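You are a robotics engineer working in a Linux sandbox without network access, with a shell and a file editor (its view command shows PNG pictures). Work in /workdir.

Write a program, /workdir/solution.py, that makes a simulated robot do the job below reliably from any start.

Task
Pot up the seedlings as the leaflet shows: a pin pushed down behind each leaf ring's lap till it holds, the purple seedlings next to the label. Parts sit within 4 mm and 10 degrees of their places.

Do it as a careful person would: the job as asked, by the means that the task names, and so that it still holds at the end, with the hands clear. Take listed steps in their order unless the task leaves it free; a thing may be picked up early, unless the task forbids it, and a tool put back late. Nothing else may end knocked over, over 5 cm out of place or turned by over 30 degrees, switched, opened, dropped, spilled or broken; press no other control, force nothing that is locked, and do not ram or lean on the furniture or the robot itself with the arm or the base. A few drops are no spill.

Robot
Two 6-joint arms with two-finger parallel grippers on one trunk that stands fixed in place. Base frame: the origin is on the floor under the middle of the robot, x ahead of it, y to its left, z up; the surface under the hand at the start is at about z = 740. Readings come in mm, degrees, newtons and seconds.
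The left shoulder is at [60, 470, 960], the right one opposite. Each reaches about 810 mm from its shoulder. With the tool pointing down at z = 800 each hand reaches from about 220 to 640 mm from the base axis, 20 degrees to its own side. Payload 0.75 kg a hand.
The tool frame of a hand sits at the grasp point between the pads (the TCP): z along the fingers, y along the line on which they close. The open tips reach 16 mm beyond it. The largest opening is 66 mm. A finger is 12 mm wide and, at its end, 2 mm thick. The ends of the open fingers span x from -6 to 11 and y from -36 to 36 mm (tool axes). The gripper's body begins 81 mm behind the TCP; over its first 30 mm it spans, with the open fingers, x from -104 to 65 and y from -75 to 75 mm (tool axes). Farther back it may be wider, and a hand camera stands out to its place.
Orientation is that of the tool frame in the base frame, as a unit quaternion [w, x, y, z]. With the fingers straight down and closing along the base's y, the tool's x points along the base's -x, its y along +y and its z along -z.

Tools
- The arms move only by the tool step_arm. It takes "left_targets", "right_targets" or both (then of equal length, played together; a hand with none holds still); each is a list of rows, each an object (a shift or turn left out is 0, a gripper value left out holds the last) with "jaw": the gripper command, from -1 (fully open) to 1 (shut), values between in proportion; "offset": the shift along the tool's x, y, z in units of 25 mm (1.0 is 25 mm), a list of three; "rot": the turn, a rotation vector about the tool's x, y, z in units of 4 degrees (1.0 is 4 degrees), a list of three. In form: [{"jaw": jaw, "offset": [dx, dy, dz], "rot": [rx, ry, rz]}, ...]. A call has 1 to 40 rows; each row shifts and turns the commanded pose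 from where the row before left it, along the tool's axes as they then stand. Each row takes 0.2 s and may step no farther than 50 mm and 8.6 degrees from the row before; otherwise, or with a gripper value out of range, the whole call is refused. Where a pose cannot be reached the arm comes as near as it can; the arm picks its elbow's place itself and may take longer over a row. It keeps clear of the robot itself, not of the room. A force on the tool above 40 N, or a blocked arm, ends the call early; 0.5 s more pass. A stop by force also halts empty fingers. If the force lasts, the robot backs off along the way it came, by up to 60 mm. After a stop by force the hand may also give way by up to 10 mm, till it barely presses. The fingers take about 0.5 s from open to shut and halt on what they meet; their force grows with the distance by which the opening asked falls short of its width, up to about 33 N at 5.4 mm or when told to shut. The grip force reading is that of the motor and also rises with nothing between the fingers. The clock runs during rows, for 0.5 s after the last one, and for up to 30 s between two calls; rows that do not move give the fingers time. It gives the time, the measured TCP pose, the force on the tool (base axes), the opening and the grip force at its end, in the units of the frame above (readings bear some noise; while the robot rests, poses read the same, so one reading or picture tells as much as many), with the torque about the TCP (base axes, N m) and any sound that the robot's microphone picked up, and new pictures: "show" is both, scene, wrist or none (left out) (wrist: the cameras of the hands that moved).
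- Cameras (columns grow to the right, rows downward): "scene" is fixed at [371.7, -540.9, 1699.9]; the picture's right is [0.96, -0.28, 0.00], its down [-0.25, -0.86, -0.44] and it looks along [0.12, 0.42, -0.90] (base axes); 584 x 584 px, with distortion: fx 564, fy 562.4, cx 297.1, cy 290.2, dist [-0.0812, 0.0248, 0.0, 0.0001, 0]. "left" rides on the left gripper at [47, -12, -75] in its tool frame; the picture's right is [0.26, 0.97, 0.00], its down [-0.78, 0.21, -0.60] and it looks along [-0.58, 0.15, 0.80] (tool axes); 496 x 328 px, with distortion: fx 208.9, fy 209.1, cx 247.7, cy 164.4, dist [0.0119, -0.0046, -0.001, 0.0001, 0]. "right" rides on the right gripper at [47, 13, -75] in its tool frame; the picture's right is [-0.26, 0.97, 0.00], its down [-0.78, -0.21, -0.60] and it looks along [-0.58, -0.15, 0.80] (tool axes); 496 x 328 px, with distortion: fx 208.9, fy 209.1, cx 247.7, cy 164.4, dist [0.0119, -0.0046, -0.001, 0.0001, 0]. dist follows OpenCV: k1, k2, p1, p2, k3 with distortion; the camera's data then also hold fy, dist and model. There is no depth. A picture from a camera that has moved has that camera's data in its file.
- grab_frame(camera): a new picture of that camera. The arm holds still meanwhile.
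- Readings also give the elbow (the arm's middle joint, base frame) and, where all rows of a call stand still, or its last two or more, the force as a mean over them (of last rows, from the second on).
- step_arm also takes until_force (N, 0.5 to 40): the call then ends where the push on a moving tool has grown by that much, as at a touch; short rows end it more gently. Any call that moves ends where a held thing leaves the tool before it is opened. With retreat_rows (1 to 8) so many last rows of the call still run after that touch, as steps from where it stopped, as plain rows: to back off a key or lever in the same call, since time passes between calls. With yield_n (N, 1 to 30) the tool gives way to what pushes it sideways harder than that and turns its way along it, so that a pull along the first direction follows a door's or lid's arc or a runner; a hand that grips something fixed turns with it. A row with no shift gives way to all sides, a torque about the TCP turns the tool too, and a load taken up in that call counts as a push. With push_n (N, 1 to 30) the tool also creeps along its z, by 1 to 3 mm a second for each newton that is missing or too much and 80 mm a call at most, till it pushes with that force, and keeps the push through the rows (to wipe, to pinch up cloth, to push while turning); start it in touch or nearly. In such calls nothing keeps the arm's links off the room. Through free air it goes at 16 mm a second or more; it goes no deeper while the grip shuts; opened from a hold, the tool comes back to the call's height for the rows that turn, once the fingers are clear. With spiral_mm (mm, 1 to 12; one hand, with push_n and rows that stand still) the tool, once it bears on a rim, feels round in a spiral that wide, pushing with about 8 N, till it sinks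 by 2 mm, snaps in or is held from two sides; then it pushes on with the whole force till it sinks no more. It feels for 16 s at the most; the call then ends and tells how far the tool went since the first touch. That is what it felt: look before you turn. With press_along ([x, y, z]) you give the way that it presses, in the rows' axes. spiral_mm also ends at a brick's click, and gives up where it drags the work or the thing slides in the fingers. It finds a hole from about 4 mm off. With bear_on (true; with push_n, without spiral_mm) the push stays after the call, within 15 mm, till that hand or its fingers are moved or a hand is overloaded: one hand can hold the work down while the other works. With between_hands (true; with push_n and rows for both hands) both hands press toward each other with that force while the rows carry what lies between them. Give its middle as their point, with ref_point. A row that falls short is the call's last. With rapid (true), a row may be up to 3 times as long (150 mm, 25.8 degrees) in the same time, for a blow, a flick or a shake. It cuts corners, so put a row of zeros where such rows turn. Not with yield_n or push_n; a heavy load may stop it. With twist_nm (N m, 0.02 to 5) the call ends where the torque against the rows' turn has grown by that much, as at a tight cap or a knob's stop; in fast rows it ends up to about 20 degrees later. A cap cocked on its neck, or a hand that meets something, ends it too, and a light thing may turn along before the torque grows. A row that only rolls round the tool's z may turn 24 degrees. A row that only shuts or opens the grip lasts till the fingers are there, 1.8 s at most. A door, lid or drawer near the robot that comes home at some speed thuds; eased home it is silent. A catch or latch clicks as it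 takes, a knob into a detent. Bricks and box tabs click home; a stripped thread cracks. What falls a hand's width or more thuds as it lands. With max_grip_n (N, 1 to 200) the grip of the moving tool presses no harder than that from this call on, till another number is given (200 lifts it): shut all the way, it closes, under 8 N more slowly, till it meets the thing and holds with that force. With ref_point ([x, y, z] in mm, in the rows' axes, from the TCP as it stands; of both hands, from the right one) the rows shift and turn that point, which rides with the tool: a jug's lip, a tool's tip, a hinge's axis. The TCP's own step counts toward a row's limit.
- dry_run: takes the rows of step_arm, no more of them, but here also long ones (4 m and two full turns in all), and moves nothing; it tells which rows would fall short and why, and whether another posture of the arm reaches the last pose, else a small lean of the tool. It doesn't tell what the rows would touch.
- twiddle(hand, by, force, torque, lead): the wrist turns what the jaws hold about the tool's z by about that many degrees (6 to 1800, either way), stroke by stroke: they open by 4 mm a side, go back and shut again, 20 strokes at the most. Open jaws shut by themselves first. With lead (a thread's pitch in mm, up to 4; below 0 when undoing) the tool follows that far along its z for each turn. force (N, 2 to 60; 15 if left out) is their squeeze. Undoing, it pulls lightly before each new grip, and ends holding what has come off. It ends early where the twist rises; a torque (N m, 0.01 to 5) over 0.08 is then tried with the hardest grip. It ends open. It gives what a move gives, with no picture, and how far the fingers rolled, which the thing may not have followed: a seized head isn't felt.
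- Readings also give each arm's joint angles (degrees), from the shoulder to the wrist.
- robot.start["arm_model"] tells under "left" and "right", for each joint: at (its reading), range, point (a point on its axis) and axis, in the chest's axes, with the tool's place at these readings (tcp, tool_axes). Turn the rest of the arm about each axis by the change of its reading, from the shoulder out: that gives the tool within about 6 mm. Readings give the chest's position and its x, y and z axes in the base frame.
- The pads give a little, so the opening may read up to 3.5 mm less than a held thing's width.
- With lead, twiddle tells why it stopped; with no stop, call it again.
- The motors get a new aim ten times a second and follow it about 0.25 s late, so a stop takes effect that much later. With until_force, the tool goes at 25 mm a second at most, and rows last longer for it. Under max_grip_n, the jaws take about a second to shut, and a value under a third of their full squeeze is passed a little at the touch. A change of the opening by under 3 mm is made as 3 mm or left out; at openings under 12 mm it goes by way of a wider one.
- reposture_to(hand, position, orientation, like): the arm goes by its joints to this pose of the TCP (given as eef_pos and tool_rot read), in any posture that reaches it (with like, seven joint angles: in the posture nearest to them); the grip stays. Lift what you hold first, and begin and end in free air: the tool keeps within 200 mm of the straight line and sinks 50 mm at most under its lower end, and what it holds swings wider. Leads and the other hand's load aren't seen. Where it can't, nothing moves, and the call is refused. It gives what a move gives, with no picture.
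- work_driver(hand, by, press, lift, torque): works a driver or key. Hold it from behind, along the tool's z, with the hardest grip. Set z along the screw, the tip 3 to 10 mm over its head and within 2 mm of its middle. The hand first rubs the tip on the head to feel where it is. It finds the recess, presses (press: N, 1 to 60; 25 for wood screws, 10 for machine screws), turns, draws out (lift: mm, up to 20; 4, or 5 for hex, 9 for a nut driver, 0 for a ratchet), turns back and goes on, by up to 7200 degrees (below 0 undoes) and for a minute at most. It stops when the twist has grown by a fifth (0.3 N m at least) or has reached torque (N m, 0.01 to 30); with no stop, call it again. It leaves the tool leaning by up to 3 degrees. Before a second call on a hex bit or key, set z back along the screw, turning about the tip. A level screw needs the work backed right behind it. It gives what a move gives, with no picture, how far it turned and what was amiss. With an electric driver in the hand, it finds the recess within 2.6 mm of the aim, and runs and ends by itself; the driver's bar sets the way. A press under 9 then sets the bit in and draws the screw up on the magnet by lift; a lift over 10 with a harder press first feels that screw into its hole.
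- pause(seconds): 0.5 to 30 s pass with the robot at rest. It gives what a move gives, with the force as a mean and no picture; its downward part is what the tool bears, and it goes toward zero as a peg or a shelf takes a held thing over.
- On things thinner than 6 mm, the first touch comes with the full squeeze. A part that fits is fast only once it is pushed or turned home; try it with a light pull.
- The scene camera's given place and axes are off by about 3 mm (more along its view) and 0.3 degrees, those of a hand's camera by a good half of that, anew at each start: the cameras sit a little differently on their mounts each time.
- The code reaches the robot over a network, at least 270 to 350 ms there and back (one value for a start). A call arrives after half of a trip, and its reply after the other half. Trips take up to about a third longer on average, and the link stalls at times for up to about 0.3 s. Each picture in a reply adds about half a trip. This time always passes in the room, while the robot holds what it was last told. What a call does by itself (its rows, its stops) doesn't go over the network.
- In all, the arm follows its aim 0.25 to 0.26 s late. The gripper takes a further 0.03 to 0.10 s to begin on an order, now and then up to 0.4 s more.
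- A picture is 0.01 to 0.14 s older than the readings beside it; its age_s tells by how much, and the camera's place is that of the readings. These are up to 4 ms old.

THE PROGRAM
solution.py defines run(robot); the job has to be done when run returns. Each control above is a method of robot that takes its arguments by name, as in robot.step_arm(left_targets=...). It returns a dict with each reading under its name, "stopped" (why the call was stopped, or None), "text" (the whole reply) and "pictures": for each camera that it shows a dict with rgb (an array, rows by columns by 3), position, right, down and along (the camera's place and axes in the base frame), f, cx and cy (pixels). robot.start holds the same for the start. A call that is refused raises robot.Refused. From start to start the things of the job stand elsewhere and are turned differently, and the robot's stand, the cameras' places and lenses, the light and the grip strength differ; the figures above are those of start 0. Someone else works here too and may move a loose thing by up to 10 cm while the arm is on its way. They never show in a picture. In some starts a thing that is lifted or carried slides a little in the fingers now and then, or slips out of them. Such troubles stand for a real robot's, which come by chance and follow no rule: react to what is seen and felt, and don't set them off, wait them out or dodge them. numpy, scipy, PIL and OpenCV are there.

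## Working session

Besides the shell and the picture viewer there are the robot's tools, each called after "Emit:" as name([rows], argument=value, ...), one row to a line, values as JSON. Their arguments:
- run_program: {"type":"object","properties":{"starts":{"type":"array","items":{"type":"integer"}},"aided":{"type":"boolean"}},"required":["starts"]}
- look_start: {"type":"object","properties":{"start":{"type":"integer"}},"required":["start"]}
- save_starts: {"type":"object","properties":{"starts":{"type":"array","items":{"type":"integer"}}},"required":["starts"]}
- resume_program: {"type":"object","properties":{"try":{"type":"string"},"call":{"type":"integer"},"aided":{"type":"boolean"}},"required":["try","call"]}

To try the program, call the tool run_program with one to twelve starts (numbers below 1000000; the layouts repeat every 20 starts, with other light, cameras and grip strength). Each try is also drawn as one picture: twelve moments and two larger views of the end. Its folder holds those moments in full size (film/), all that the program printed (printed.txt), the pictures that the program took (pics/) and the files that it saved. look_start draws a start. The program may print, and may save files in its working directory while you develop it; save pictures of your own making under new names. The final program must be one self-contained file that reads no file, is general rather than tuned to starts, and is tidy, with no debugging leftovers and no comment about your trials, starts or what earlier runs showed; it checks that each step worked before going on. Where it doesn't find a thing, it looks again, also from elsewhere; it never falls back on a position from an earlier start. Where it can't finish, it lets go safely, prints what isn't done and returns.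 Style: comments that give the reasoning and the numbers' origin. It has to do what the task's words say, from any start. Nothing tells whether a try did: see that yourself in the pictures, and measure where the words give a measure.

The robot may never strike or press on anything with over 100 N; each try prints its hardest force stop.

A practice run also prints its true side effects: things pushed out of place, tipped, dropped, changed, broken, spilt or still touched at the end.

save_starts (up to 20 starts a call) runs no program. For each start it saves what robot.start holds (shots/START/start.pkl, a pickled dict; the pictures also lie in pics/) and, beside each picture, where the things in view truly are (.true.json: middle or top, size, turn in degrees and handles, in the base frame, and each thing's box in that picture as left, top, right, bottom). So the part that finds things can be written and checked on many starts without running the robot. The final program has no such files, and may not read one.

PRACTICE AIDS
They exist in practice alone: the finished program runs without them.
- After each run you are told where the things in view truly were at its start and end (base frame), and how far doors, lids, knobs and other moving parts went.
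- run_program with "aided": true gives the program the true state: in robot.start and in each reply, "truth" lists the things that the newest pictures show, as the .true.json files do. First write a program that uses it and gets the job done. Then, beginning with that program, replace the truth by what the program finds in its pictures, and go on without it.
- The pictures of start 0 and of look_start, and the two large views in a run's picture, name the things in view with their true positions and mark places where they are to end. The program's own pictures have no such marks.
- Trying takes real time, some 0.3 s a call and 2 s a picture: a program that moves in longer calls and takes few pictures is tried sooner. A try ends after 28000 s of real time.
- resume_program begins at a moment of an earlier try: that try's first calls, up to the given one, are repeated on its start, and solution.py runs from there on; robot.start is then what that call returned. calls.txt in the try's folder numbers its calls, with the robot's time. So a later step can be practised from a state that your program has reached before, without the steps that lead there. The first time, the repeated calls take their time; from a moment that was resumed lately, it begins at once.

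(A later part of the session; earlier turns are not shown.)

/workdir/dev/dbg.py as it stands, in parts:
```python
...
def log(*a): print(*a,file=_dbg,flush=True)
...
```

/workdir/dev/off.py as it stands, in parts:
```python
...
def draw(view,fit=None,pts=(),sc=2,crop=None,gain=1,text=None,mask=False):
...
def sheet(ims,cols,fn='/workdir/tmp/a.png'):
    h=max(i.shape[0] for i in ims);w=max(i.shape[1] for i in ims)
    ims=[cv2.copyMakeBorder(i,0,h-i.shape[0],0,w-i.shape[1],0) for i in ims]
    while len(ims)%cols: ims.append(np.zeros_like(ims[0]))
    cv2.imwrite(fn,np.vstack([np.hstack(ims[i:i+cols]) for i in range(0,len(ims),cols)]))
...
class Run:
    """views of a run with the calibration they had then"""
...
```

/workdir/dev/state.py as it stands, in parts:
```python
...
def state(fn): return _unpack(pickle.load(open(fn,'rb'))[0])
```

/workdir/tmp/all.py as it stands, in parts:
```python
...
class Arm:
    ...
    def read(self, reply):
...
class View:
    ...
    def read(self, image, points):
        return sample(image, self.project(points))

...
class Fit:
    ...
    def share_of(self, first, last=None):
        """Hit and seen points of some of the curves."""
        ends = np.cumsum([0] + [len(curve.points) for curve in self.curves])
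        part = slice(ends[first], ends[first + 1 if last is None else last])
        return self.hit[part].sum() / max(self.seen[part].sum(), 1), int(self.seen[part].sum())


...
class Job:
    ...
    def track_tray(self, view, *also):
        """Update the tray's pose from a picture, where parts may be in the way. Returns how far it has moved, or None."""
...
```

```bash
cd /workdir && cat src/s5_ring.py src/s6_pin.py src/s7_plant.py
```

```text
# ---------------------------------------------------------------------------
# The parts. Each kind knows its shape, how it looks and how it is to be held:
#   HEIGHT   of its frame's origin above its foot
#   IN_HAND  where that origin is to lie in the tool frame
#   FACINGS  directions in its own frame that the hand may face, the best first
#   OPENING  of the fingers that come down on it; GRIP: the opening and force that hold it
#   CARRY    height of the TCP at which it clears all that can be in its way
#   LOOK     how far above the grip the hand takes a last picture; HOVERS: the same above its seat
#   PERIOD   the turn after which it is the same again
# ---------------------------------------------------------------------------

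class Part(Body):
    colour, sure, MOST_LEAN = None, True, 30

    @property
    def foot(self):
        return self.point([0, 0, -self.HEIGHT])

    def hide(self, view):
        for hull in self.hulls():
            view.hide(hull, 3)

    def is_like(self, other):
        return (self.NAME, self.colour) == (other.NAME, other.colour)

    def off(self, other):
        """How far it is from another pose: in mm, and in degrees of turn and of tilt."""
        return (np.linalg.norm(self.place - other.place), abs(wrap(self.yaw - other.yaw, self.PERIOD)),
                abs(self.tilt - other.tilt))

    def locate(self, view, gripped=False):
        """The part as a picture shows it near this pose, or None. It may have slid or tipped."""
        part = self.fit_held(view) if gripped else self.fit(view)
        if part:
            return part
        # Starts 8 mm and 15 degrees apart are close enough for the fit to catch.
        starts = itertools.product((0, -8, 8), (0,) if gripped else (0, -8, 8), (0, -8, 8), (0, -15, 15))
        found = (self.put(self.place + view.tool.axes @ shift, turn(tip * view.tool.axes[:, 1]) @ self.axes)
                 .fit(view, gripped=gripped, loose=True) for *shift, tip in starts)
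        return max(filter(None, found), key=lambda part: part.match.hit.sum(), default=None)

    def squashed(self, points, view, share):
        """Points of the part in the base frame, when the fingers squash it by that share of its width."""
        across = view.tool.axes[:, 1]
        return self.point(points) - share * np.outer(points @ self.axes.T @ across, across)

    @classmethod
    def distinct(cls, found):
        """Drop what was found twice or not at all."""
        parts = []
        for part in filter(None, found):
            if all(apart(part.place, other.place) > 20 for other in parts):
                parts.append(part)
        return parts


class Ring(Part):
    """Its frame lies in the middle of its rim, the lap toward -y."""

    NAME, HEIGHT, RADIUS, PERIOD = "ring", 34.0, 19.0, 360
    IN_HAND = np.array([3.5, 0.0, 0.0])  # the tips reach 15 mm down its wall, and stay above the collar
    FACINGS = (125, 110, 90, 70, 55)  # the fingers beside the lap, which the camera then sees
    OPENING, GRIP, CARRY = 58.0, (34.8, 4), 842.0  # that is about 1.5 N; squashed by 6 mm, the leaf stays bent
    LOOK, HOVERS = 45.0, (38.0, 16.0)
    POCKET = np.array([0.0, -21.0, 0.0])  # middle of the gap behind the lap, 2 mm from its edges
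    WALL = 18.25  # radius of the leaf itself
    RIM = circle((0, 0, 0), WALL, 60)  # its pale cut edge
    LAP = np.array([(18.7 + 5.25 * np.cos(np.radians(90 * a / 24)) ** 2) * heading(a - 90)
                    for a in np.linspace(-17, 17, 13)])

    def hulls(self):
        return [self.point(np.r_[circle((0, 0, 0), 20, 16), circle((0, 0, -self.HEIGHT), 20, 16), self.LAP])]

    def foot_edges(self, eye, lap_known):
        """The stretches of its foot that show from a place: through its opening, and outside, away from the lap."""
        eye, bearings = self.local(eye), np.arange(-100, 260, 6)
        outward = np.array([heading(b) for b in bearings])
        points = self.WALL * outward - self.HEIGHT * UP
        inside = np.linalg.norm(points + (eye - points) * self.HEIGHT / (self.HEIGHT + eye[2]), axis=1) < self.WALL - 2
        outside = (outward @ eye > 25) & (np.abs(wrap(bearings + 100)) > 42) & lap_known
        for shown, kind in (inside, "rise"), (outside, "fall"):
            stretches, count = ndimage.label(shown)
            yield from ((points[stretches == n], kind) for n in range(1, count + 1) if (stretches == n).sum() > 3)

    def fit(self, view, spread=(8, 8, 3, 1, 1), reaches=(8, 5, 3), lap_known=False, gripped=False, loose=False):
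        """The ring as the picture shows it, or None. If its lap isn't seen, `sure` is false and the yaw is kept."""
        if loose:
            spread, reaches = (8, 8, 8, 12, 12), (10, 6, 4, 3, 2)

        def shaped(points, values):
            return self.moved(values).squashed(points, view, values[6] / (2 * self.RADIUS))

        def rim(values):
            return [Curve(shaped(self.RIM, values), view.light, "line", 5)]

        def lap(values):
            return [Curve(shaped(self.LAP, values), view.light, "line", 4)]

        # The last value says by how much the fingers squash the ring.
        squash, doubt = (2 * self.RADIUS - 0.5 - view.width, 1.0) if gripped else (0.0, 0.01)
        fit = Fit(view, rim, np.r_[np.zeros(6), squash], [*spread, 0.01, doubt], reaches)
        if fit.share < 0.7 or fit.seen.sum() < 18:
            return None
        yaws = np.arange(-24, 25, 2) if lap_known else np.arange(-180, 180, 3)
        start = max((np.r_[fit.values[:5], yaw, fit.values[6]] for yaw in yaws), key=lambda v: strength(view, lap(v), 4))
        both = Fit(view, lambda v: rim(v) + lap(v), np.r_[np.zeros(5), start[5], squash], [*spread, 10, doubt],
                   (2, 1.5), start)
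        share, seen = both.share_of(1)
        sure = seen >= 8 and share > (0.6 if abs(start[5]) < 20 else 0.75)  # less will do where it is expected
        fit = both if sure else fit
        # The rim alone hardly tells the tilt, and it is the foot that has to enter the collar.
        edges, leafy = list(self.moved(fit.values).foot_edges(view.eye, sure)), view.greenness + view.warmth / 2
        whole = Fit(view, lambda v: rim(v) + [Curve(shaped(points, v), leafy, kind, 3) for points, kind in edges],
                    fit.values, [*spread[:3], 6, 6, 0.01, doubt], (9, 6, 3, 2, 2))
        share, seen = whole.share_of(1, 1 + len(edges))
        fit = whole if share > 0.6 and seen >= 10 and whole.share > 0.7 else fit
        ring = self.moved(fit.values)
        ring.sure, ring.match = sure, fit
        return ring

    def fit_held(self, view):
        return self.fit(view, (3, 3, 2, 1.5, 1.5), lap_known=True, gripped=True)

    @classmethod
    def search(cls, view, centre, half, level=BOARD):
        """Upright rings round a place: a pale circle of the right size with darker green in it."""
        ridge = view.light - cv2.GaussianBlur(view.light, (0, 0), 1.6)
        ridge, seen, grid = view.plan(np.clip(ridge, 0, 8), centre, level + cls.HEIGHT, half, 1.0)
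        leaf = view.plan(view.leaf(), centre, level + cls.HEIGHT, half, 1.0)[0]
        radius = np.hypot(*np.meshgrid(*[np.arange(-22, 23)] * 2))
        score = local_mean(ridge, seen, np.abs(radius - cls.WALL) < 1.3, 0.6) * local_mean(leaf, seen, radius < 21, 0.5)
        return cls.distinct(cls(grid[index], np.eye(3)).fit(view, (3, 3, 3, 1, 1), (4, 3, 2))
                            for index in peaks(score, 9, 25) if score[index] > 0.25)


class Pin(Part):
    """Its frame lies at its blunt end, z up along it."""

    NAME, HEIGHT, RADIUS, PERIOD = "pin", 40.0, 1.5, 1
    IN_HAND = np.array([4.0, 0.0, 7.0])  # the pads hold its last 9 mm; 18 stay above the ring
    FACINGS = (165, 150, 135)  # the lap beside it, so the camera sees best where the pocket is narrow
    OPENING, GRIP, CARRY = 24.0, (0.0, 200), 865.0
    LOOK, HOVERS = 35.0, (54.0, 30.0)
    DEPTH = 22.0  # of its point under the ring's rim when it snaps in

    def hulls(self):
        return [self.point(np.r_[circle((0, 0, 0), 2, 6), circle((0, 0, -self.HEIGHT), 2, 6)])]

    def streak(self, view, images, tops, along):
        """For the pin with its blunt end at each of some places: how far it stands out from both sides, that far along it."""
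        points = (tops - np.multiply.outer(along, self.axes[:, 2])[:, None])
        side = 3.2 * unit(np.cross(self.axes[:, 2], points - view.eye))
        profiles = np.array([view.read(image, [points, points + side, points - side]) for image in images])
        return (profiles[:, 0] - profiles[:, 1:].max(1)).max(0)

    def fit(self, view):
        """The pin in its holder, or None: a streak that is brighter or yellower than wood, and ends at the right height."""
        images = [cv2.GaussianBlur(view.rgb @ np.float32(mix), (0, 0), 0.5) / view.around
                  for mix in ([0.2, 0.2, 0.2], [0.65, 0.35, -0.8])]
        tops = view.plan(view.light, self.place, self.place[2], 9, 0.5)[2].reshape(-1, 3)
        shaft, beyond = (self.streak(view, images, tops, along) for along in (np.linspace(1, 15, 6), [-3, -6]))
        score = (shaft.mean(0) - beyond.clip(0).mean(0)) * view.sees(tops)
        return self.put(tops[score.argmax()], self.axes) if score.max() > 5 else None  # bare wood gives 3, a pin 9 or more

    def locate(self, view, gripped=False):
        return self.fit_held(view) if gripped else self.fit(view)

    def fit_held(self, view):
        """The pin in the hand, from where its streak ends and the outline there. None if it isn't seen.

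        One picture can't tell how far it sticks out, so that is taken as it was.
        """
        held = self.within(view.tool)
        image = 0.7 * view.warmth - 0.6 * view.greenness + 0.4 * view.light  # pale orange against tray, mat and leaf

        def body(values):
            top = held.place + [0, values[2] - held.place[1], 0]
            up = unit(top - [*values[:2], held.foot[2]])
            front = unit(np.cross(held.axes[:, 1], up))
            return held.put(top, np.c_[front, np.cross(up, front), up]).carried(view.tool)

        def outline(values):
            pin, curves = body(values), []
            side = unit(np.cross(pin.axes[:, 2], pin.place - view.eye))
            for sign, kind in (-1, "rise"), (1, "fall"):
                shaft, neck, point = (pin.foot + up * pin.axes[:, 2] + sign * radius * side
                                      for up, radius in ((20, self.RADIUS), (7, self.RADIUS), (0, 0.2)))
                curves += [Curve(line(a, b, 8), image, kind, 8, view.whole) for a, b in ((shaft, neck), (neck, point))]
            return curves

        # Light and shade change along the pin, so any clear streak counts the same.
        feet = np.array([[x, y, held.foot[2]] for x in np.arange(-6, 22, 0.5) for y in np.arange(-3, 3.1, 0.5)])
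        tops = view.tool.point(feet - held.foot + held.place)
        shaft, beyond = (np.tanh(self.streak(view, [image], tops, self.HEIGHT + along).clip(0) / 30).mean(0)
                         for along in (np.linspace(-13, -3, 5), np.linspace(1, 9, 5)))
        x, y, _ = feet[(shaft - beyond).argmax()]
        fit = Fit(view, outline, [x, y, y], [1, 1, 1], (2, 1.5, 1.5))
        pin = body(fit.values)
        pin.match = fit
        return pin if fit.share > 0.5 and (shaft - beyond).max() > 0.4 else None
def leaf_outline(centre, half_axes, slopes):
    flat = circle((0, 0, 0), 1, 20)[:, :2] * half_axes
    return centre + np.c_[flat, flat @ slopes]


class Seedling(Part):
    """Its frame lies on top of its plug, the big leaves along y and the small one toward x."""

    NAME, HEIGHT, RADII, PERIOD = "seedling", 40.0, (13.7, 16.35), 360  # the plug tapers toward its foot
    IN_HAND = np.array([3.5, 0.0, 6.0])  # the tips reach 10 mm down the plug
    FACINGS = (90, -90, 75, 105, -75, -105, 60, 120, -60, -120)  # the fingers pass between the big leaves
    OPENING, GRIP, CARRY = 48.0, (0.0, 6), 892.0  # the soft plug gives by 4 mm at that
    LOOK, HOVERS = 62.0, (62.0, 42.0)
    LEAVES = (leaf_outline((0, 14.8, 33.7), (8.3, 9), (0, 0.28)), leaf_outline((0, -15, 34.3), (8, 9), (0, -0.34)),
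              leaf_outline((5.6, 1.8, 35.2), (3.4, 4.7), (1.5, 0.3)))

    def __init__(self, place, axes, colour, potted=False):
        super().__init__(place, axes)
        self.colour, self.potted = colour, potted
        if potted:  # a ring covers all but 6 mm of the plug, for the camera and for the fingers
            self.IN_HAND = self.IN_HAND + 5.5 * UP

    def hulls(self):
        plug = np.r_[circle((0, 0, -self.HEIGHT), self.RADII[0], 16), circle((0, 0, 0), self.RADII[1], 16)]
        return [self.point(plug), self.point(np.concatenate([*self.LEAVES, [[0, 0, 0]]]))]

    def plug_outline(self, eye):
        """The plug's outline as seen from a place, in its own frame, counterclockwise."""
        (low, high), foot, eye = self.RADII, np.array([0, 0, -self.HEIGHT]), self.local(eye)
        near = bearing(eye)
        half = np.degrees(np.arccos(min((high + (high - low) * eye[2] / self.HEIGHT) / np.hypot(*eye[:2]), 1)))
        top = arc((0, 0, 0), high, near + 180, 175 - half, 30)
        if half < 25:
            return [top]
        bottom = arc(foot, low, near, half, 14)
        return [top, line(top[-1], bottom[0], 6), bottom, line(bottom[-1], top[0], 6)]

    def fit(self, view, spread=(8, 8, 3, 1, 1, 20), reaches=(9, 6, 4, 2.5, 2), gripped=False, loose=False):
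        """The seedling as the outlines of its big leaves and its plug show it, or None."""
        spread = (8, 8, 8, 12, 12, 20) if loose else spread
        tint, plug = view.tint(self.colour), self.plug_outline(view.eye)
        plug = plug[:1] if self.potted else plug
        # The plug is darker than wood, and redder than mat, tray or ring.
        on_wood = view.read(view.wood(), self.point(np.concatenate(plug) * [1.4, 1.4, 1])).mean() > 0.4
        soil = 1.5 * view.greenness + view.light * on_wood
        bare = view.free * (cv2.dilate(tint, np.ones((5, 5))) < 10)
        front = view.whole if gripped else None  # the leaves are then in front of the fingers

        def outline(values):
            shaped = [self.moved(values).squashed(points, view, values[6] / 30) for points in (*self.LEAVES[:2], *plug)]
            return ([Curve(points, tint, "fall", 6, front) for points in shaped[:2]]
                    + [Curve(points, soil, "rise", 6, bare) for points in shaped[2:]])

        squash, doubt = (31 - view.width, 1.5) if gripped else (0.0, 0.01)
        fit = Fit(view, outline, np.r_[np.zeros(6), squash], [*spread, doubt], reaches)
        seedling = self.moved(fit.values)
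        seedling.match, (plug_share, plug_seen) = fit, fit.share_of(2, 2 + len(plug))
        leafy = all((view.read(tint, seedling.point((leaf + leaf.mean(0)) / 2)) > 10).mean() > 0.5 for leaf in self.LEAVES[:2])
        return seedling if leafy and fit.share_of(0, 2)[0] > 0.25 and plug_share * plug_seen >= 8 else None

    def fit_held(self, view):
        return self.fit(view, (3, 3, 3, 3, 3, 4), gripped=True)

    def small_leaf(self, view):
        return view.read(view.tint(self.colour), self.point((self.LEAVES[2] + self.LEAVES[2].mean(0)) / 2)).mean()

    @classmethod
    def search(cls, view, centre, half, level=BOARD):
        """Upright seedlings round a place: two leaves of one colour, 30 mm apart."""
        found, yaws = [], np.arange(0, 180, 10)
        x, y = np.meshgrid(*[np.arange(-15, 16) * 2.0] * 2, indexing="ij")
        for colour in "green", "purple":
            leafy, seen, grid = view.plan((view.tint(colour) > 12).astype(np.float32), centre, level + 74, half, 2.0)
            scores = []
            for c, s, _ in map(heading, yaws):
                off = np.hypot(c * x + s * y, np.abs(c * y - s * x) - 15)
                scores.append(local_mean(leafy, seen, off < 7, 0.9) - local_mean(leafy, seen, (off > 11) & (off < 15), 0.5))
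            for k, i, j in peaks(np.where(np.array(scores) > 0.45, scores, np.nan), 6, (37, 15, 15)):
                seedling = cls(at(grid[i, j], level + cls.HEIGHT), about_z(yaws[k]), colour).fit(view, reaches=(5, 3, 2))
                if seedling:
                    found.append(max(seedling, seedling.upright(180), key=lambda way: way.small_leaf(view)))
        return cls.distinct(found)


class Label(Part):
    """Its frame lies in the middle of its upper edge, x along the plate. Both faces are alike."""

    NAME, HEIGHT, PERIOD, MOST_LEAN = "label", 82.0, 180, 50
    IN_HAND = np.array([3.5, 0.0, -2.0])
    FACINGS = (90,)  # held by its edges, so that the hand may lean as far as the reach asks for
    OPENING, GRIP, CARRY = OPEN, (0.0, 6), 930.0
    LOOK, HOVERS = 40.0, (60.0, 36.0)
    SIDE = np.array([[0, 0, -82], [2, 0, -82], [7.1, 0, -74], [7.1, 0, -58], [7.1, 0, -31.7], [27.7, 0, -31.7], [27.7, 0, 0]])
    OUTLINE = np.r_[SIDE, SIDE[::-1] * [-1, 1, 1]]

    def hulls(self):
        pieces = self.OUTLINE[5:9], self.OUTLINE[np.abs(self.OUTLINE[:, 0]) < 8]  # plate and stem
        return [self.point([p + [0, y, 0] for p in piece for y in (-1, 1)]) for piece in pieces]

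    def fit(self, view, spread=(8, 8, 3, 2, 2, 15), reaches=(10, 7, 4, 2.5, 2), gripped=False, loose=False):
        spread = (8, 8, 8, 15, 15, 15) if loose else spread
        tint, eye, edges = view.tint("yellow"), self.local(view.eye), []
        shown = self.OUTLINE if gripped else self.OUTLINE[3:-3]  # a holder or the slot hides its end
        for a, b in zip(shown, shown[1:]):
            # Of an edge that is turned toward the camera, the far face makes the outline.
            far = np.cross([0, 1, 0], b - a) @ (eye - a) > 0
            edges.append(line(a, b, 8 if np.linalg.norm(b - a) > 5 else 2) + [0, np.sign(eye[1]) * (-1.2 if far else 1.2), 0])

        def outline(values):
            return [Curve(self.moved(values).point(edge), tint, "fall" if eye[1] < 0 else "rise", 8) for edge in edges]

        fit = Fit(view, outline, np.zeros(6), spread, reaches)
        label = self.moved(fit.values)
        label.match = fit
        return label if fit.share > 0.7 and fit.hit.sum() > 24 else None

    def fit_held(self, view):
        return self.fit(view, (3, 3, 3, 6, 6, 3), gripped=True)

    def seen_from(self, place):
        """The same label, with its y pointing away from a place."""
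        return self.upright(180 * (self.axes[:, 1] @ (self.place - place) < 0))

    @classmethod
    def search(cls, view, centre, half, level=BOARD):
        """The upright label: a yellow patch, and the pose near it that covers it best."""
        red, green, blue = np.moveaxis(view.balanced(), 2, 0)
        yellow = (blue < 0.55 * green) & (red > green) & (green > 0.75 * red) & (view.light > 60) & (view.free > 0)
        _, patches, stats, middles = cv2.connectedComponentsWithStats(yellow.astype(np.uint8))
        found = []
        for index in 1 + np.nonzero(stats[1:, cv2.CC_STAT_AREA] > 120)[0]:
            top = at(view.on_level(middles[index], level + cls.HEIGHT - 21), level + cls.HEIGHT)

            def overlap(label):
                plate, stem = (view.silhouette(hull) for hull in label.hulls())
                return ((plate | stem) & (patches == index)).sum() / ((plate | stem) | (patches == index)).sum()

            if apart(top, centre) < half:
                found.append(max((cls(top, about_z(yaw)) for yaw in range(0, 180, 6)), key=overlap).fit(view))
        return cls.distinct(found)
```

```bash
cd /workdir && cp -r src tmp/src_ctx8a && cat dev/off.py dev/state.py dev/t.sh dev/e20.py | head -220; grep -n "last look\|seedling [0-9]:" runs/038_start14/printed.txt | head
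```

```text
"""offline helpers: load the source parts and saved views"""
import glob,pickle,json,sys,numpy as np,cv2
open('/workdir/tmp/all.py','w').write(''.join(open(f).read() for f in sorted(glob.glob('/workdir/src/s*.py'))))
exec(compile(open('/workdir/tmp/all.py').read(),'/workdir/tmp/all.py','exec'))
class FakeRobot:
    def __init__(s,start): s.start=pickle.load(open(f'/workdir/shots/{start%20}/start.pkl','rb')) if isinstance(start,int) else start
def truth(start):
    out={}
    for c in('scene','left','right'):
        for t in json.load(open(f'/workdir/shots/{start%20}/pics/000_{c}.true.json'))['things']: out[(t['name'],tuple(t['centre']))]=t
    return list(out.values())
def pic(fn):
    c=json.load(open(fn+'.json'));c['rgb']=cv2.imread(fn+'.png')[...,::-1].copy();c['position']=np.array(c['position']);return c
def load(arm,fn,width=66): return View(arm,{'pictures':{arm.side:pic(fn)},arm.side+'_width':width})
def draw(view,fit=None,pts=(),sc=2,crop=None,gain=1,text=None,mask=False):
    im=np.clip(view.rgb[...,::-1]*gain,0,255).astype(np.uint8)
    if mask: im[view.free<.5,0]=160
    im=cv2.resize(im,None,fx=sc,fy=sc,interpolation=cv2.INTER_CUBIC)
    def dot(u,col):
        if np.abs(u).max()<3000: cv2.circle(im,(int(round(((u[0]+.5)*sc-.5)*16)),int(round(((u[1]+.5)*sc-.5)*16))),17,col,-1,cv2.LINE_AA,4)
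    for f in (fit if isinstance(fit,list) else [fit] if fit else []):
        for u,h,s in zip(view.project(np.concatenate([c.points for c in f.curves])),f.hit,f.seen):
            if s: dot(u,(255,255,0) if h else (0,0,255))
    for P in pts:
        for u in view.project(np.atleast_2d(P)): dot(u,(255,0,255))
    if crop: im=im[int(crop[1]*sc):int(crop[3]*sc),int(crop[0]*sc):int(crop[2]*sc)].copy()
    if text is not None: cv2.putText(im,str(text),(3,14),0,.5,(0,255,255))
    return im
def sheet(ims,cols,fn='/workdir/tmp/a.png'):
    h=max(i.shape[0] for i in ims);w=max(i.shape[1] for i in ims)
    ims=[cv2.copyMakeBorder(i,0,h-i.shape[0],0,w-i.shape[1],0) for i in ims]
    while len(ims)%cols: ims.append(np.zeros_like(ims[0]))
    cv2.imwrite(fn,np.vstack([np.hstack(ims[i:i+cols]) for i in range(0,len(ims),cols)]))
np.set_printoptions(precision=2,suppress=True,linewidth=170)
def view_of(arm,reply): arm.read(reply);return View(arm)
def views_of(run,side,tag=None):
    d=pickle.load(open(f'/workdir/runs/{run}/log.pkl','rb'));arm=Arm(FakeRobot(d['start']),side)
    L=[l for l in d['log'] if l['side']==side];V=[view_of(arm,l['reply']) for l in L]
    for v,l in zip(V,L): v.log=l
    calibrate_mount(arm,V)
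    return arm,[v for v in V if tag in(None,v.log['tag'])]

def calibrated(st,side):
    t=[t for t in truth(st) if 'tray' in t['name']][0];pose=np.array([*t['centre'][:2],t['yaw']])
    arm,V=views_of(f'010_start{st}',side);S=[(v,fit_tray(v,pose,True)) for v in V if v.log['tag']=='tray']
    p,_=calibrate(arm,[s for s in S if s[1]][:7]);arm.error[6:8]+=pose[:2]-p[:2];[v.correct() for v in V];return arm,V

class Run:
    """views of a run with the calibration they had then"""
    def __init__(s,name):
        d=pickle.load(open(glob.glob(f'/workdir/runs/{name}*/log.pkl')[0],'rb'));s.log=d['log'];s.start=d['start'];s.robot=FakeRobot(d['start'])
    def __getitem__(s,n):
        l=s.log[n];arm=Arm(s.robot,l['side']);arm.error=l['error'];arm.mount=l['mount'];v=view_of(arm,l['reply']);v.log=l;v.n=n;return v
    def tagged(s,tag): return [s[n] for n,l in enumerate(s.log) if tag in l['tag']]
def tr(v,key): return [t for t in v.log['reply'].get('truth',[]) if key in t['name']]
def bundle(views,model,shared,spread,poses,reaches=(5,3,2,2)):
    """shared shape values + 6 free values per view; model(view_index, pose, shared)"""
    x=np.array(shared,float);P=np.array(poses,float);ns=len(x);spread=np.array(spread,float);x0=x.copy();k=P.shape[1]
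    for reach in reaches:
        rows=[];b=[]
        for i,v in enumerate(views):
            pr=lambda y:v.project(np.concatenate([c.points for c in model(i,y[ns:],y[:ns])]));y=np.r_[x,P[i]]
            f,nn,seen,m=(np.concatenate(p) for p in zip(*(c.search(v,reach) for c in model(i,P[i],x))))
            h=pr(y);J=np.array([((pr(y+d)-h)*nn).sum(1)/.02 for d in np.eye(len(y))*.02]).T[m]
            A=np.zeros((len(J),ns+k*len(views)));A[:,:ns]=J[:,:ns];A[:,ns+k*i:ns+k*i+k]=J[:,ns:];rows.append(A);b.append(((f-h)*nn).sum(1)[m])
        A=np.vstack(rows);b=np.concatenate(b);ch=np.zeros(A.shape[1]);sc=max(.35,reach/4);pri=np.r_[spread,np.full(P.size,30.)]
        for _ in range(8):
            w=1/(1+((b-A@ch)/sc)**2)/(2*sc)**2;N=A.T@(A*w[:,None])+np.diag(pri**-2.);ch=np.linalg.solve(N,A.T@(w*b)+np.r_[(x0-x)/spread**2,np.zeros(P.size)])
        x=x+ch[:ns];P=P+ch[ns:].reshape(P.shape)
    return x,P,np.sqrt(np.diag(np.linalg.inv(N)))[:ns],np.median(np.abs(b-A@ch))
def multi(views,model,guess,spread,reaches=(6,4,2.5,2,2)):
    x=np.array(guess,float);spread=np.array(spread,float)
    for reach in reaches:
        A=[];b=[]
        for v in views:
            pr=lambda y:v.project(np.concatenate([c.points for c in model(v,y)]))
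            f,nn,seen,m=(np.concatenate(p) for p in zip(*(c.search(v,reach) for c in model(v,x))))
            h=pr(x);A.append(np.array([((pr(x+d)-h)*nn).sum(1)/.02 for d in np.eye(len(x))*.02]).T[m]);b.append(((f-h)*nn).sum(1)[m])
        A=np.vstack(A);b=np.concatenate(b);ch=np.zeros(len(x));sc=max(.4,reach/4)
        for _ in range(8):
            w=1/(1+((b-A@ch)/sc)**2)/(2*sc)**2;N=A.T@(A*w[:,None])+np.diag(spread**-2.);ch=np.linalg.solve(N,A.T@(w*b)+(guess-x)/spread**2)
        x=x+ch
    return x,np.sqrt(np.diag(np.linalg.inv(N))),np.median(np.abs(b-A@ch)),len(b)
exec(open('dev/off.py').read())
def _unpack(o):
    if isinstance(o,tuple) and len(o)==3 and isinstance(o[0],str) and o[0]=='OBJ':
        x=object.__new__(globals()[o[1]]);vars(x).update({k:_unpack(v) for k,v in o[2].items()});return x
    if isinstance(o,dict): return {k:_unpack(v) for k,v in o.items()}
    if isinstance(o,list): return [_unpack(v) for v in o]
    return o
def state(fn): return _unpack(pickle.load(open(fn,'rb'))[0])
#!/bin/sh
cd /workdir; rm -f tmp/a.png; (echo "exec(open('dev/off.py').read())"; cat) > tmp/t.py; python3 tmp/t.py 2>&1 | tail -${1:-60}
UNTIL=None
KEY={'ring':'ring','pin':'pin','seedling':'seedl','label':'label'}
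def _sh(self,a,r):
    arm=a[0];r=arm.source;return (arm.held.NAME,'at',B(r),'true',tru(arm,KEY[r.NAME],r.place),'lean %.0f'%tilt_of(-arm.axes[:,2]),'w',arm.width)
trace(Job,'take',_sh)
trace(Job,'carry',lambda s,a,r:(a[0].held.place.round(1),turn_of(a[0].held.axes.T@a[0].axes.T@a[1].axes).round(1),'sh %.2f'%a[0].held.match.share if hasattr(a[0].held,'match') else '','w',a[0].width))
trace(Job,'track_tray',lambda s,a,r:(None if r is None else round(r,1),s.tray.round(1)))
trace(Job,'check',lambda s,a,r:(a[1].NAME,a[2],B(s.seated[a[1].NAME,a[2]]),'true',tru(a[0],KEY[a[1].NAME],s.on_tray(a[1]).place),'tray',[(t['centre'],t['yaw']) for t in things(a[0].reply,'tray')]))
trace(Job,'relay_place',lambda s,a,r:B(r))
trace(Job,'find',lambda s,a,r:(r.NAME,r.colour,B(r),len(s.loose)))
trace(Arm,'press',lambda s,a,r:(r,s.snapped,(s.point(a[0])-a[1]).round(1)))
trace(Job,'see_board')
trace(Job,'see_ring',lambda s,a,r:r and (B(r),r.sure,'tip in ring',r.local(a[0].arm.point(a[0].arm.held.foot)).round(1)))
_be=Arm.bear
def _bear(self,in_tool,target,load):
    _be(self,in_tool,target,load);log('  bear z %.1f load %.1f'%(self.point(in_tool)[2],load),(self.point(in_tool)-target).round(1),'lag %.1f'%((self.command-self.joints-self.lead(self.joints,1))[1]/self.give(in_tool)[1]),'F',self.force[2],'w',self.width)
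Arm.bear=_bear
logtrims()
for _n in ('tray',*KEY):
    def _mk(name,f):
        def wrapper(self,k):
            log('##',name,k,'t=%.0f'%max(self.left.reply['time'],self.right.reply['time']))
            try: f(self,k)
            except Trouble as e: log('FAILED',name,k,e);raise
            if not any(n==name for n,_ in self.undone()):
                checkpoint(self,name,self.left.robot)
                if name==UNTIL: raise Done()
        return wrapper
    setattr(Job,'seat_'+_n,_mk(_n,getattr(Job,'seat_'+_n)))
class Done(Exception): pass
_run=run
def run(robot):
    try:
        if robot.start['time']<1: return _run(robot)
        j=restore(robot);j.ready=True
        j.work()
        for a in j.left,j.right: j.leave(a)
    except Done: pass
    except Trouble as e: log('TROUBLE',e)
    finally: dump(robot)
7:seedling 1: the seedling sits 4.0 mm and 1 degrees off
8:seedling 6: the seedling sits 4.5 mm and 20 degrees off
10:last look 1: the tray is not seen
11:last look 1: the tray is not seen
12:last look 1: the tray is not seen
13:last look 1: the tray is not seen
14:last look 1: the tray is not seen
15:last look 1: the tray is not seen
```

```bash
cd /workdir && cat dev/dbg.py | head -80; dev/t.sh 60 <<'E'
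exec(open('dev/state.py').read())
j=state('runs/038_start14/label.state')
R=Run('038_start14')
print(len(R.log))
for n in range(len(R.log)-60,len(R.log)-38): print(n,R.log[n]['tag'],R.log[n]['side'])
print(j.tray,[ (k,np.round(v.place,1)) for k,v in j.seated.items() if k[0] in('seedling','label')])
E
```

```text
np.set_printoptions(precision=2,suppress=True,linewidth=200)
_dbg=open('dbg.txt','w')
def log(*a): print(*a,file=_dbg,flush=True)
def things(r,key): return [t for t in r['truth'] if key in t['name']]
def say(a,tag=''):
    log(tag,'t=%.1f'%a.reply['time'],a.side[0],a.place,'F',a.force,'w',a.width,'g',a.reply[a.side+'_grip_force'],'cmd-q',a.command-a.joints,a.reply['stopped'])
import pickle
LOG=[]
_vi=View.__init__
def _view_init(self,arm):
    _vi(self,arm);self.n=len(LOG)
    import inspect
    tag='/'.join(f.function for f in inspect.stack()[2:8] if f.function not in('send','follow','travel','move','look','run','<listcomp>','<module>','wrapper'))
    LOG.append(dict(side=arm.side,tag=tag,reply=arm.reply,error=arm.error.copy(),mount=arm.mount.copy()));log('  view',self.n,tag,'t=%.0f'%arm.reply['time'])
View.__init__=_view_init
def trace(cls,name,show=lambda self,a,r:r):
    f=getattr(cls,name)
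    def wrapper(self,*a,**k):
        try: r=f(self,*a,**k)
        except Trouble as e: log(name,'TROUBLE',e);raise
        log(name,show(self,a,r));return r
    setattr(cls,name,wrapper)
_rd=Arm.read
def _read(self,reply):
    _rd(self,reply)
    if reply.get('stopped'): log(' STOP',self.side,reply['stopped'][:90],self.place,self.width,reply[self.side+'_grip_force'])
    for w in ('click','thud','crack','snap'):
        if w in reply.get('text',''):
            i=reply['text'].index(w);log(' SOUND',reply['text'][max(0,i-60):i+60].replace('\n',' '))
Arm.read=_read
def _pack(o):
    if isinstance(o,(Job,Arm,Mat,Body)): return ('OBJ',type(o).__name__,{k:_pack(v) for k,v in vars(o).items() if k not in('robot','match','reply','view')})
    if isinstance(o,dict): return {k:_pack(v) for k,v in o.items()}
    if isinstance(o,list): return [_pack(v) for v in o]
    return o
def _unpack(o):
    if isinstance(o,tuple) and len(o)==3 and isinstance(o[0],str) and o[0]=='OBJ':
        x=object.__new__(globals()[o[1]]);vars(x).update({k:_unpack(v) for k,v in o[2].items()});return x
    if isinstance(o,dict): return {k:_unpack(v) for k,v in o.items()}
    if isinstance(o,list): return [_unpack(v) for v in o]
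    return o
def checkpoint(j,name,robot):
    t=max(j.left.reply['time'],j.right.reply['time'])
    pickle.dump((_pack(j),t,vars(robot).get('first',robot.start)),open(name+'.state','wb'));log('CHECKPOINT',name,'t=%.1f'%t)
def restore(robot):
    import glob
    best=None
    for f in sorted(glob.glob('/workdir/runs/*/*.state')):
        s=pickle.load(open(f,'rb'))
        if np.abs(s[0][2]['left'][2]['joints']-Arm.__dict__['inverse'](_unpack(s[0][2]['left']),*_pose(robot.start,'left'))).max()<0.6 and abs(s[1]-robot.start['time'])<8 and (best is None or abs(s[1]-robot.start['time'])<=abs(best[1]-robot.start['time'])): best=s;log('state',f)
    j=_unpack(best[0]);robot.first=best[2]
    for k,v in vars(Job(type('R',(),{'start':best[2]}))).items(): vars(j).setdefault(k,v)
    for a in j.left,j.right:
        for k,v in vars(Arm(type('R',(),{'start':best[2]}),a.side)).items(): vars(a).setdefault(k,v)
        a.robot=robot;a.read(robot.start)
    return j
def _pose(reply,side):
    w,*v=unit(np.array(reply[side+'_tool_rot']));return np.array(reply[side+'_eef_pos']),turn(unit(np.array(v))*2*np.degrees(np.arctan2(np.linalg.norm(v),w)))
def dump(robot): pickle.dump(dict(start=vars(robot).get('first',robot.start),log=LOG),open('log.pkl','wb'))
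def B(b): return None if b is None else (b.place.round(1),round(float(b.yaw),1),round(b.tilt,1))
def tru(arm,key,near):
    T=[t for t in arm.reply.get('truth',[]) if key in t['name']]
    if not T: return None
    t=min(T,key=lambda t:apart(t['centre'],near));return (t['centre'],t['yaw'],t['tilt']) if apart(t['centre'],near)<45 else None
_fo=Arm.follow
_mv=open('moves.txt','w')
def _follow(self,path,*a,**k):
    q0=self.joints.copy();r=_fo(self,path,*a,**k)
    print('t=%.0f'%self.reply['time'],self.side[0],'want',path[-1]-q0,'short',path[-1]-self.joints,'mid',self.leads.mean(0),file=_mv,flush=True);return r
Arm.follow=_follow
def logtrims():
    _tr=Arm.trim
    def _trim(self,in_tool,target,*a,**k):
        m0=target-self.point(in_tool);t0=self.reply['time'];_tr(self,in_tool,target,*a,**k);log(' trim',m0,'->',target-self.point(in_tool),'%.1fs'%(self.reply['time']-t0))
    Arm.trim=_trim
232
172 _follow/carry/hover left
173 _follow/let_go/seat_seedling left
174 _follow/look_at/see_tray/seat_label right
175 _follow/look_at/find right
176 _follow/look_at/find right
177 _follow/look_at/find right
178 _follow/look_at/find right
179 _follow/look_at/find right
180 _follow/look_at/find right
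181 _follow/look_at/find right
182 _follow/take/seat_label right
183 _follow/carry/hover right
184 _follow/look_at/see_tray/hover right
185 _follow/carry/hover right
186 _follow/carry/hover right
187 _follow/carry/hover right
188 _follow/carry/hover right
189 _follow/let_go/seat_label right
190 _follow/look_at/see_tray/inspect left
191 _follow/look_at/find_tray/see_tray left
192 _follow/look_at/find_tray/see_tray left
193 _follow/look_at/find_tray/see_tray left
[ 436.36  103.93 -179.9 ] [(('seedling', 0), array([ 69.3,  25.9, 795.4])), (('seedling', 1), array([  0.2,  24.5, 795.4])), (('seedling', 2), array([-68.5,  23.4, 794.7])), (('seedling', 3), array([ 69. , -43.7, 795.6])), (('seedling', 4), array([ -0.6, -45.8, 795. ])), (('seedling', 5), array([-71.9, -44.1, 795.2])), (('label', 0), array([  0.4,  76.3, 835.3]))]
```

```bash
cd /workdir && cat > dev/trayfit.py <<'E'
exec(open('dev/state.py').read())
FITS=[]
_F=Fit
class Fit(_F):
    def __init__(s,*a,**k): super().__init__(*a,**k);FITS.append(s)
def show(j,v,*also):
    FITS.clear();t0=j.tray.copy();r=j.track_tray(v,*also);f=FITS[1];t=j.tray;j.tray=t0
    print(v.n,v.log['tag'][8:],None if r is None else round(r,1),'outline %.2f %d'%f.share_of(0,4),'collars %.2f %d'%f.share_of(4,16),'marks %.2f %d'%f.share_of(16,len(f.curves)) if len(f.curves)>16 else '',f.values-np.r_[t0,0,0,0],f.scatter[:2])
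    return f
E
dev/t.sh 60 <<'E'
exec(open('dev/trayfit.py').read())
j=state('runs/038_start14/label.state')
R=Run('038_start14')
ims=[]
for n in (174,190,191,192):
    v=R[n];f=show(j,v);ims.append(draw(v,f,sc=2,gain=1.2))
sheet(ims,2)
E
```

```text
174 look_at/see_tray/seat_label 3.1 outline 1.00 91 collars 0.60 5 marks 0.47 17 [-1.02  0.04  0.9  -1.08  0.    0.04] [0.16 0.2 ]
190 look_at/see_tray/inspect None outline 0.96 80 collars 0.47 32 marks 0.39 33 [-5.46  3.23  0.11  0.21 -0.24 -0.11] [0.19 0.16]
191 look_at/find_tray/see_tray None outline 0.98 90 collars 0.28 32 marks 0.52 31 [-5.65  3.51 -0.1  -0.25 -0.28  0.05] [0.19 0.2 ]
192 look_at/find_tray/see_tray None outline 0.91 65 collars 0.25 12 marks 0.56 9 [-1.29  2.13  0.18 -0.06 -0.08  0.43] [0.49 0.25]
```

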